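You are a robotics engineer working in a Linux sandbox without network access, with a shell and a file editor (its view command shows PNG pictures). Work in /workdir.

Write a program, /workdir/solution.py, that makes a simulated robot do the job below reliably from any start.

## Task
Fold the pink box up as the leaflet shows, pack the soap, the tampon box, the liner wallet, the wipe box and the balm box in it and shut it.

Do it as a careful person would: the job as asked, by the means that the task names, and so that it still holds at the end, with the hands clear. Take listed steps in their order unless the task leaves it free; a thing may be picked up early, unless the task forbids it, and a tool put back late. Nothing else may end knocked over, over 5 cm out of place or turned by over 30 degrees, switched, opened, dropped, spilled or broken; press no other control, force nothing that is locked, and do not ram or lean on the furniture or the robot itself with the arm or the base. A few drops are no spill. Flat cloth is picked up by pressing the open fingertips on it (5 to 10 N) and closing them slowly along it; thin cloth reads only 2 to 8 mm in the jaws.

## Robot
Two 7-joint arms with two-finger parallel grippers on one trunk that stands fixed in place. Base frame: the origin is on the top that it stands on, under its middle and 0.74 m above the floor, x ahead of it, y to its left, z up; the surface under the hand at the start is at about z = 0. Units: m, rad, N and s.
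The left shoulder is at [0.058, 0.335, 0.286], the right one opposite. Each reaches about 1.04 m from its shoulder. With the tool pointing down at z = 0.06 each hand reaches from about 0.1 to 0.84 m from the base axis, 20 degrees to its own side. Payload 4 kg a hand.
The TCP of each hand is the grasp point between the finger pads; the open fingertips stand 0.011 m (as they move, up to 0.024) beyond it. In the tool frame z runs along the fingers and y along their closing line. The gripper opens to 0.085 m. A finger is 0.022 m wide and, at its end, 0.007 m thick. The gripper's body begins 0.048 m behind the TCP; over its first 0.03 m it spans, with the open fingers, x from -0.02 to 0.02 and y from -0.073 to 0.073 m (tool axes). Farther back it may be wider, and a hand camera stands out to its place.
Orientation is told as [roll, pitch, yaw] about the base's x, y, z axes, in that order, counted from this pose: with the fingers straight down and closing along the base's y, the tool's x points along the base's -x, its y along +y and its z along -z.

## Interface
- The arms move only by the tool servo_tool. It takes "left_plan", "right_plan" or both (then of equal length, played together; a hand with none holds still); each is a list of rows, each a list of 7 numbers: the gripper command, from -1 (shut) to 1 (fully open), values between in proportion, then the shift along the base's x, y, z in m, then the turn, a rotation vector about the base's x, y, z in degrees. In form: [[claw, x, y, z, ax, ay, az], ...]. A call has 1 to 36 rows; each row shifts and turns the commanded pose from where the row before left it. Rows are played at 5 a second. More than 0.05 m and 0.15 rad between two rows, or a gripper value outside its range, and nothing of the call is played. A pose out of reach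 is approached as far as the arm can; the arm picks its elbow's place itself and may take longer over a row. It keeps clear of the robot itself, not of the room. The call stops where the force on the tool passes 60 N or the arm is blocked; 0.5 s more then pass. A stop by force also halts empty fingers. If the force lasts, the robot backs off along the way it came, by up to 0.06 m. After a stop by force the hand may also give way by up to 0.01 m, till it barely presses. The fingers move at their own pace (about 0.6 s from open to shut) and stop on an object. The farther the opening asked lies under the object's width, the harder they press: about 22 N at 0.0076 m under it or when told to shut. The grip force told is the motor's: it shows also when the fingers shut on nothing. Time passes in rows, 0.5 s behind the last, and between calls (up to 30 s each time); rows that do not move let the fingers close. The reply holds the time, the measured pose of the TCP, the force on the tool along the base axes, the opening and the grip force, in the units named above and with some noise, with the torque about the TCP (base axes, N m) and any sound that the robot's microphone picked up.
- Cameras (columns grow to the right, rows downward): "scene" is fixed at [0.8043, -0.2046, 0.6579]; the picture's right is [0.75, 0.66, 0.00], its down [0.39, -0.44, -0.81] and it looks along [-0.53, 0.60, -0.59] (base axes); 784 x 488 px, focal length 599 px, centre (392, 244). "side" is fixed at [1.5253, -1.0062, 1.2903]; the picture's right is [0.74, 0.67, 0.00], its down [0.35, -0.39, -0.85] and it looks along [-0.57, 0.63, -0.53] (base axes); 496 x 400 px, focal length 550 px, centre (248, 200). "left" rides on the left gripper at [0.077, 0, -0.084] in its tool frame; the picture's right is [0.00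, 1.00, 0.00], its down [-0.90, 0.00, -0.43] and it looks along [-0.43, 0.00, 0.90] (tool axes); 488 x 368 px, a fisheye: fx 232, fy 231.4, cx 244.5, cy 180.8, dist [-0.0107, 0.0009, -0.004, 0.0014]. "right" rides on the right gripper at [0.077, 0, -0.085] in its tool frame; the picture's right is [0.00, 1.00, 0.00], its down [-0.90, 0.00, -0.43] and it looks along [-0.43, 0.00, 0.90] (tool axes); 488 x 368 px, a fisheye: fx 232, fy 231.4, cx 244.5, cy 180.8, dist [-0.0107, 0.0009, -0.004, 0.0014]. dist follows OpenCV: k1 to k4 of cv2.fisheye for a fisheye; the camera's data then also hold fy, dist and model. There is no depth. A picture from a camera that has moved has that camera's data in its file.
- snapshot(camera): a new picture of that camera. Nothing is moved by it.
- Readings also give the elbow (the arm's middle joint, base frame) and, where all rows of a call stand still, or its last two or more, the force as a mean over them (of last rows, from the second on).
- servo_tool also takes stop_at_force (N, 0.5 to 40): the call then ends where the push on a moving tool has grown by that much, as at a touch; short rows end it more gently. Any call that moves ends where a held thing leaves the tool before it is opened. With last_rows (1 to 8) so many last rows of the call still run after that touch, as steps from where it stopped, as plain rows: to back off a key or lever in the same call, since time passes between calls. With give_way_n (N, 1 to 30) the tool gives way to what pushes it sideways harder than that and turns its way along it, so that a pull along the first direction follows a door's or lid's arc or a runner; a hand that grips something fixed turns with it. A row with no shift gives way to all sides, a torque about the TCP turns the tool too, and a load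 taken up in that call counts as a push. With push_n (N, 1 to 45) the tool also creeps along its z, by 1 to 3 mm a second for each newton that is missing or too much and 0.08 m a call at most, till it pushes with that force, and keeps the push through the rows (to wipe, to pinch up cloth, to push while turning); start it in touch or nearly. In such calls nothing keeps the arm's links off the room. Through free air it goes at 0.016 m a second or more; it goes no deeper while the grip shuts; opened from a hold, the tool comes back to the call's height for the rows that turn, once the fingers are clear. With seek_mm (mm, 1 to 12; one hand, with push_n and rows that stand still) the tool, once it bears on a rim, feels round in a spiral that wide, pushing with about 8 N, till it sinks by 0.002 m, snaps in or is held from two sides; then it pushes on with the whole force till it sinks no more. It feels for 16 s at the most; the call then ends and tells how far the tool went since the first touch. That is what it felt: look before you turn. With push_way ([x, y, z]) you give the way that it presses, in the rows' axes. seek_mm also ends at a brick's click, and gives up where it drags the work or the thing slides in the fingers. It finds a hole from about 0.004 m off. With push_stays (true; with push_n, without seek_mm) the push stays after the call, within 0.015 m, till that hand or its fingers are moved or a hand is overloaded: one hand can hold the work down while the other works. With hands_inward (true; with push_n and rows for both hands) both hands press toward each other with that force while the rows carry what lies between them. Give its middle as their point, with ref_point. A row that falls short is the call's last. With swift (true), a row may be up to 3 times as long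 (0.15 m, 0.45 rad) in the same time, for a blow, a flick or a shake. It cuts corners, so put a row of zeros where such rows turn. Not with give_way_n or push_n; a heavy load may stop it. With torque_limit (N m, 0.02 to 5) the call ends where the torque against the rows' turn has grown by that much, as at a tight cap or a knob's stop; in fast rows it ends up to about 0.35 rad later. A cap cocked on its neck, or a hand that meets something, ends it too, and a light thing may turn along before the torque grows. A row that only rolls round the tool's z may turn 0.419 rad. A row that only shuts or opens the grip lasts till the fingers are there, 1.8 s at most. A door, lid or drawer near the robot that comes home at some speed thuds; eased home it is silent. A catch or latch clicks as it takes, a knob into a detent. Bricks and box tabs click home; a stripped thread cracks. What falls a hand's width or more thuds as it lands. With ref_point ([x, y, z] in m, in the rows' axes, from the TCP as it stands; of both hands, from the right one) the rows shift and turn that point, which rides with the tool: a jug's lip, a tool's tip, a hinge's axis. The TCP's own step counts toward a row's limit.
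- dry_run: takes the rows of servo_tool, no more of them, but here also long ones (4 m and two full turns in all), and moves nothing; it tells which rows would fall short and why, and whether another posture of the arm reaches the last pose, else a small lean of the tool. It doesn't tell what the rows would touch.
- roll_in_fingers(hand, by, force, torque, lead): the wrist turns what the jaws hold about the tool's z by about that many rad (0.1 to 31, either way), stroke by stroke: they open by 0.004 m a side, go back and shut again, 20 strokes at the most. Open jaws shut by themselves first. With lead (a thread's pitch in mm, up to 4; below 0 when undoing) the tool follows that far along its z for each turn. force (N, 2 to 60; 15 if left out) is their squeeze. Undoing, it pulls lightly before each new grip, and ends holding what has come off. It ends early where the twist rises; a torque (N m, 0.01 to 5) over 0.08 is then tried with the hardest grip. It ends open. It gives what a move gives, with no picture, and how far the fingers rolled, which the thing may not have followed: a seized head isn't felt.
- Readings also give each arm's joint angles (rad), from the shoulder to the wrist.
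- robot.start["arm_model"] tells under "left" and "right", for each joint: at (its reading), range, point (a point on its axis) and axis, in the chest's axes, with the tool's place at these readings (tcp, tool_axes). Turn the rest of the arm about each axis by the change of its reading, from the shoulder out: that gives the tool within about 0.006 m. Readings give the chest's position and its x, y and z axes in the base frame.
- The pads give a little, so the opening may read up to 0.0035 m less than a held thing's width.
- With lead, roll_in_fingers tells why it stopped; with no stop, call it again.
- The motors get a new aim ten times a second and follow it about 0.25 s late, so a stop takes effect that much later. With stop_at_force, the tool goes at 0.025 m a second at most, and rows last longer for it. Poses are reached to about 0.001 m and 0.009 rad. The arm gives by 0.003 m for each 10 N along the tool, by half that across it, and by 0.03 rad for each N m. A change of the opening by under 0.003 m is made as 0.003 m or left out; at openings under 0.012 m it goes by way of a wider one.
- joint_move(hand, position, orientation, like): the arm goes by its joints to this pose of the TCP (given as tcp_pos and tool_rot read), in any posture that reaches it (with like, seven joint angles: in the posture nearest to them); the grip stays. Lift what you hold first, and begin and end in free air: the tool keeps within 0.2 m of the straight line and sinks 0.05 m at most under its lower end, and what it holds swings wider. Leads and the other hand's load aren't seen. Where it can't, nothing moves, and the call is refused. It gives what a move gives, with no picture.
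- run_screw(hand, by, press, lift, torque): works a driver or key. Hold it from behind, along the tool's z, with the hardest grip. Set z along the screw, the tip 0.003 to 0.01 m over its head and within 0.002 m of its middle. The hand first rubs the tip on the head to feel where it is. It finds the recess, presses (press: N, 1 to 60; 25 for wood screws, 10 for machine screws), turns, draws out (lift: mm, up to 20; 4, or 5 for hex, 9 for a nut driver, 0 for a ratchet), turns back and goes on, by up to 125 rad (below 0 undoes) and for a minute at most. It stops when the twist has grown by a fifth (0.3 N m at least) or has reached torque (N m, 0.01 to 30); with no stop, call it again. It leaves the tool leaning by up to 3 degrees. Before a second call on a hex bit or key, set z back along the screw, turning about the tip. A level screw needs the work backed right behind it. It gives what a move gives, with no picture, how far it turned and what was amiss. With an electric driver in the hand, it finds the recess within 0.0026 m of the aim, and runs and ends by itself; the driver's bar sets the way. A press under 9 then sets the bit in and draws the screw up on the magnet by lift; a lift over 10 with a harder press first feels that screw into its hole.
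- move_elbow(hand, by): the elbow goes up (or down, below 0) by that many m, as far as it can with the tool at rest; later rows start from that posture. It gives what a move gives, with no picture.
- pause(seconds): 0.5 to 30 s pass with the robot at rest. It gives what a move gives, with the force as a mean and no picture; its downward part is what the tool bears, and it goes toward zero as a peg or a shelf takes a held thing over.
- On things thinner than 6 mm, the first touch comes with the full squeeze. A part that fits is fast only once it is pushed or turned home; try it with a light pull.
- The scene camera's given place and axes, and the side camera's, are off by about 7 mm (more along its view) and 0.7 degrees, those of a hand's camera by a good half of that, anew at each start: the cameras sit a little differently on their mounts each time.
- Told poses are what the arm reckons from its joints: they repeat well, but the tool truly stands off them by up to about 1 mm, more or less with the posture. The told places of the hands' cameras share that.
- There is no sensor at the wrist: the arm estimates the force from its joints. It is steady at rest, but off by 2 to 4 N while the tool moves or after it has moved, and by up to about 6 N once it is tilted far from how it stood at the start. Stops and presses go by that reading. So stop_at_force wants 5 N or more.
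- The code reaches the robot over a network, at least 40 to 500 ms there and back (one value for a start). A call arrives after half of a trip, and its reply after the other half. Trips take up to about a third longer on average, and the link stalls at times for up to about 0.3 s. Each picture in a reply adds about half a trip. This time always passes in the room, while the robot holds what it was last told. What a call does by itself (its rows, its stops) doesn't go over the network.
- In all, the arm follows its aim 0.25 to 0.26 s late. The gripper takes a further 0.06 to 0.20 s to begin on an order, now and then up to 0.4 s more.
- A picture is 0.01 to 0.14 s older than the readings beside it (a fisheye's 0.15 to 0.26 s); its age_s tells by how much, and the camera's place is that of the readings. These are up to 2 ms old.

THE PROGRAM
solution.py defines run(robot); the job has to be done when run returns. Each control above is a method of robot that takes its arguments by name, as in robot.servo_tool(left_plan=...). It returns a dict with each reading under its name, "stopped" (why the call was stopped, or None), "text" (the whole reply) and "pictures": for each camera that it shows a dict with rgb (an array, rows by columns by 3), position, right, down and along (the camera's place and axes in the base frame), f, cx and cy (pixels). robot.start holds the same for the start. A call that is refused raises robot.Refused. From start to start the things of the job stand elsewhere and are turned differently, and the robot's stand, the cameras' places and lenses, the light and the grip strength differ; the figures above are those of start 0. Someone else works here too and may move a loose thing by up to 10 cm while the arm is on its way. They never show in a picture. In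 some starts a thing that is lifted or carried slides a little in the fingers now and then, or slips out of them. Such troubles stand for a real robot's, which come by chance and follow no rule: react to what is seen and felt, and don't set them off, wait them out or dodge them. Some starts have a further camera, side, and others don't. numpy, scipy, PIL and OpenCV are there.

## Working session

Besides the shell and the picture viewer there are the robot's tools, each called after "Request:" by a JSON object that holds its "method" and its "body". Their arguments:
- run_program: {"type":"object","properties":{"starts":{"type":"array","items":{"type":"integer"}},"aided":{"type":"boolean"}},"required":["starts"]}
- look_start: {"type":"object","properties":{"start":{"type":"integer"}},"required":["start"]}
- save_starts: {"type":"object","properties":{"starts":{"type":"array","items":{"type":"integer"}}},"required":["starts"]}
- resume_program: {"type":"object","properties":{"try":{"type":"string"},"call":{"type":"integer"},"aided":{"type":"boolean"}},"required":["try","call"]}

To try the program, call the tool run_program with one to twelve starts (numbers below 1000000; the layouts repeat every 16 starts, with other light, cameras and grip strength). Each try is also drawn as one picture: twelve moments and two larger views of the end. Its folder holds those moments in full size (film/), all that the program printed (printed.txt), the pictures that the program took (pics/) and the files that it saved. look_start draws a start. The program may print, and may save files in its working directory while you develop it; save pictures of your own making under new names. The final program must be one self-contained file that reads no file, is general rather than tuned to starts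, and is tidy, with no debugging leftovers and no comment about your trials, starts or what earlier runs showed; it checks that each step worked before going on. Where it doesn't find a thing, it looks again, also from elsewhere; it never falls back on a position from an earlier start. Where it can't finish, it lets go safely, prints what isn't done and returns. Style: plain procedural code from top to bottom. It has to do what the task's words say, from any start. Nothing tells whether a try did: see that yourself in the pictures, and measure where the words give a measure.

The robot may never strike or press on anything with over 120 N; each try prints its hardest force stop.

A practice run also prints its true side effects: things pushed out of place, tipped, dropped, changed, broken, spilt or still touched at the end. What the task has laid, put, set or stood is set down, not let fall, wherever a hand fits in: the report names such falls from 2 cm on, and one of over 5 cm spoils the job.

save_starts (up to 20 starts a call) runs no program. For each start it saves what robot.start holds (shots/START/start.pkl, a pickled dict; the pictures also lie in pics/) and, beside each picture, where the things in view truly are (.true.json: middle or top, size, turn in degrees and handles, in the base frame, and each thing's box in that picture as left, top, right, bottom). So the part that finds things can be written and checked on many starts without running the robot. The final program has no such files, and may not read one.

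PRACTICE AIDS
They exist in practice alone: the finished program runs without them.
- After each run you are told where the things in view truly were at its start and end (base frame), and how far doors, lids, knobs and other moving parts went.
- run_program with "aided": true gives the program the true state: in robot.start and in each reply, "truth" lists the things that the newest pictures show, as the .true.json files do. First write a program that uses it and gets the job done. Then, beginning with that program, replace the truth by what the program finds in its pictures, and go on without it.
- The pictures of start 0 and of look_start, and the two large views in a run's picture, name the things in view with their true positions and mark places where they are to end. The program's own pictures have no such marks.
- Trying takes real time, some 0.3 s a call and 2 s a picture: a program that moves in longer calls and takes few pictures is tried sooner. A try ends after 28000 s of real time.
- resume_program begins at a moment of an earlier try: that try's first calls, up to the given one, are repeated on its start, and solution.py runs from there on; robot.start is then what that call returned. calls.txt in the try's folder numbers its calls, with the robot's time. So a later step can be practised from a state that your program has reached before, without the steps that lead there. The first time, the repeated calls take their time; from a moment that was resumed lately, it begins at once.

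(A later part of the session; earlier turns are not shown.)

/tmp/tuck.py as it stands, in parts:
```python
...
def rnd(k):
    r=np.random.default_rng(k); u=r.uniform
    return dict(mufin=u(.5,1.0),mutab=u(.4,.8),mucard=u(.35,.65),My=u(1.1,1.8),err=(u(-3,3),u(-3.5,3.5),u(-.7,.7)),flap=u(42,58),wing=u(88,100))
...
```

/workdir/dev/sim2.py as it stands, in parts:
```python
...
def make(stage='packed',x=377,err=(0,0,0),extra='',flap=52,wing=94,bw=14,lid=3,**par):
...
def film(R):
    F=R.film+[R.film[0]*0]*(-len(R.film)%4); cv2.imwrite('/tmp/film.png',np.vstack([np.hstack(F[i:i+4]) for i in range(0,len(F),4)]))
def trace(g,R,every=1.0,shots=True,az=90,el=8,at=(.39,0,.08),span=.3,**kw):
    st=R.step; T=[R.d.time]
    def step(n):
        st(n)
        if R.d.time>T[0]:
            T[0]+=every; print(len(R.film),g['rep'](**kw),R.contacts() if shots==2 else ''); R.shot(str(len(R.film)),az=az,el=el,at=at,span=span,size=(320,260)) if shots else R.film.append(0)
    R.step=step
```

View /tmp/film.png

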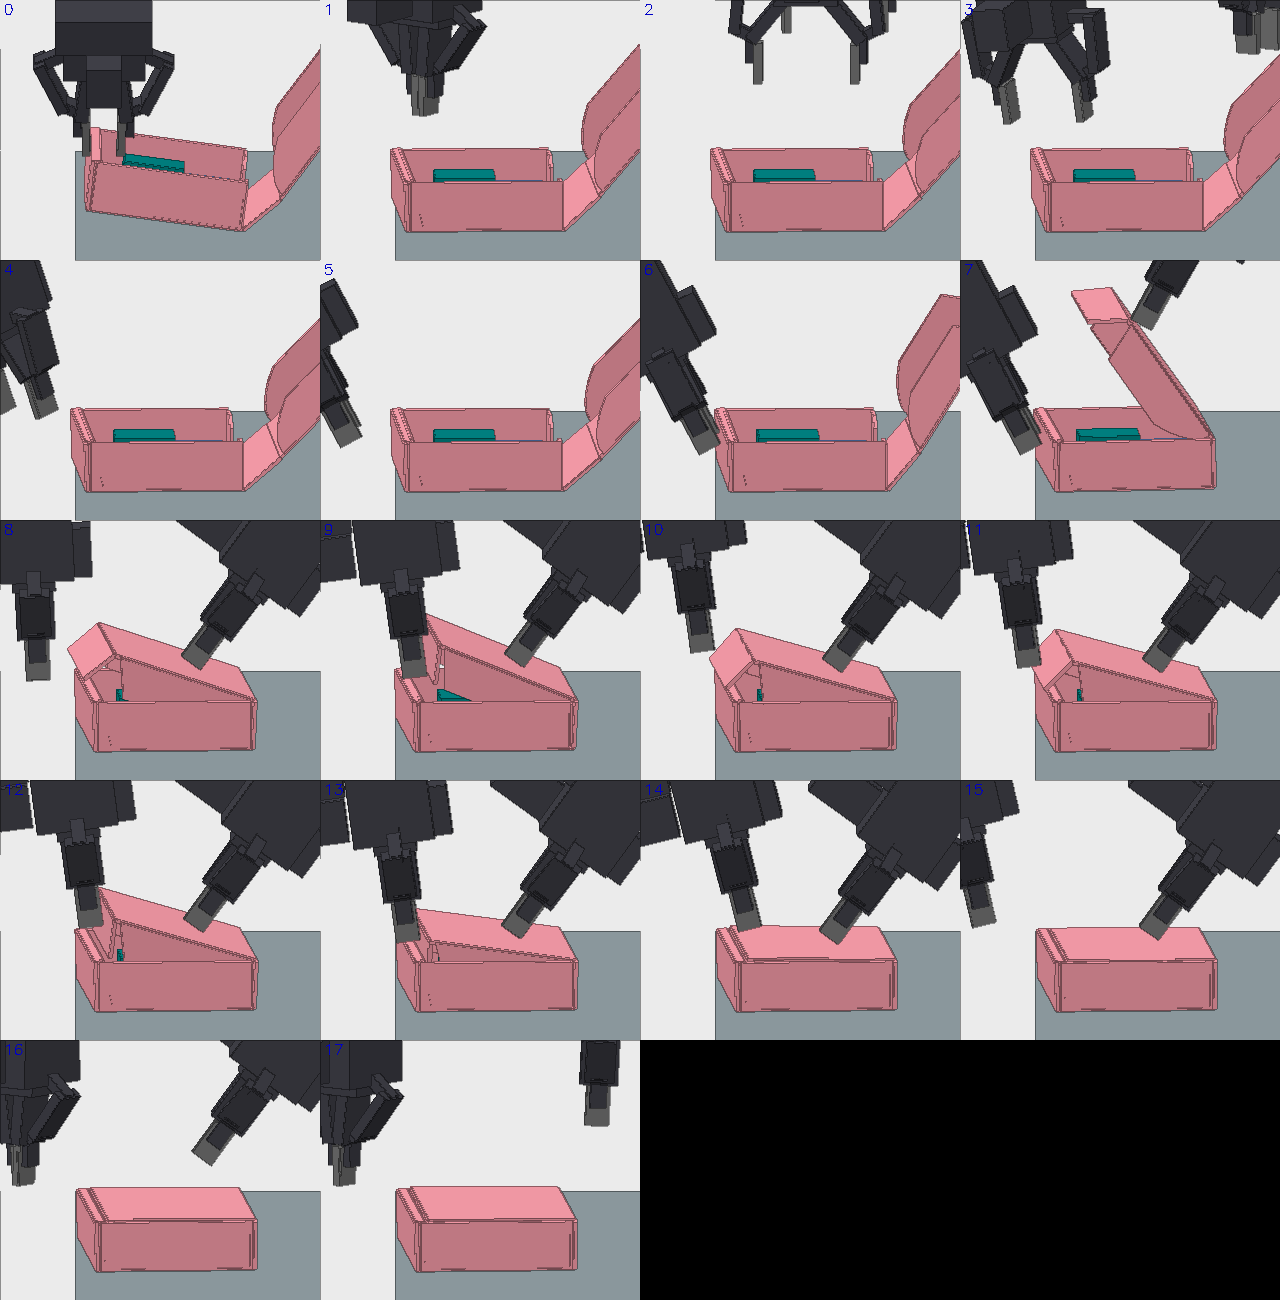

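```bash
cd /workdir; export OMP_NUM_THREADS=1; python3 - <<'E'
import sys; sys.path.insert(0,'/tmp')
from tuck import *
p=rnd(0); g,R=make(x=398,**p); g['look'](1,'back wall',y=30); m=g['holds_card']
def hc(*a): trace(g,R,.6,2,at=(.3,0,.1),span=.45); return m(*a)
g['holds_card']=hc
g['raise_lid'](); g['play'](); film(R)
E
```

```text
0 box(0 -27 y0 t0) l(0 0 4) r(-1 6 2) BW=6 LID=1 FL=75 {'front wall/leftaf': 25.7, 'leftbf/inner wall': 24.9, 'link/lid flap': 3.3}
1 box(0 -28 y0 t0) l(0 -2 4) r(-1 22 -32) BW=16 LID=9 FL=79 {'front wall/leftaf': 26.5, 'leftbf/inner wall': 24.1, 'link/lid flap': 2.5, 'rightaf/lid flap': 1.4, 'rightbf/lid flap': 1.3}
2 box(0 -28 y0 t0) l(0 -2 3) r(-1 34 -21) BW=39 LID=20 FL=62 {'front wall/leftaf': 26.5, 'leftbf/inner wall': 23.9, 'lid/rightaf': 0.9, 'lid/rightbf': 0.7, 'rightaf/lid flap': 0.3, 'rightbf/lid flap': 0.2}
3 box(1 -28 y0 t0) l(0 -2 3) r(-2 37 -4) BW=64 LID=27 FL=61 {'front wall/leftaf': 26.6, 'leftbf/inner wall': 24.1, 'lid/rightaf': 1.1, 'lid/rightbf': 0.7}
4 box(0 -28 y0 t0) l(0 -2 3) r(-1 19 13) BW=87 LID=28 FL=60 {'front wall/leftaf': 26.3, 'leftbf/inner wall': 23.8, 'lid/rightaf': 2.0}
5 box(0 -28 y0 t0) l(0 -2 2) r(-1 -12 -8) BW=90 LID=26 FL=60 {'front wall/leftaf': 25.8, 'leftbf/inner wall': 23.1, 'lid/rightaf': 0.9, 'lid/rightbf': 0.4}
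6 box(0 -28 y0 t0) l(0 -1 2) r(-1 -17 -2) BW=77 LID=21 FL=59 {'front wall/leftaf': 31.1, 'leftbf/inner wall': 33.4, 'lid/rightbf': 1.0}
7 box(0 -28 y0 t0) l(0 0 2) r(0 -26 12) BW=61 LID=15 FL=59 {'front wall/leftaf': 30.3, 'leftbf/inner wall': 32.3, 'lid/rightbf': 0.5}
8 box(0 -27 y0 t0) l(1 -3 2) r(0 -19 17) BW=44 LID=9 FL=59 {'front wall/leftaf': 26.7, 'leftbf/inner wall': 23.4, 'link/lid flap': 2.0}
9 box(-1 -12 y1 t0) l(4 -14 2) r(-1 7 9) BW=41 LID=13 FL=66 {'front wall/leftaf': 2.5, 'link/lid flap': 5.3, 'rightaf/lid flap': 1.2, 'rightbf/lid flap': 1.5}
10 box(-2 -12 y0 t6) l(2 -4 -31) r(-1 6 7) BW=45 LID=15 FL=67 {'link/lid flap': 4.6, 'rightbf/lid flap': 0.3}
```

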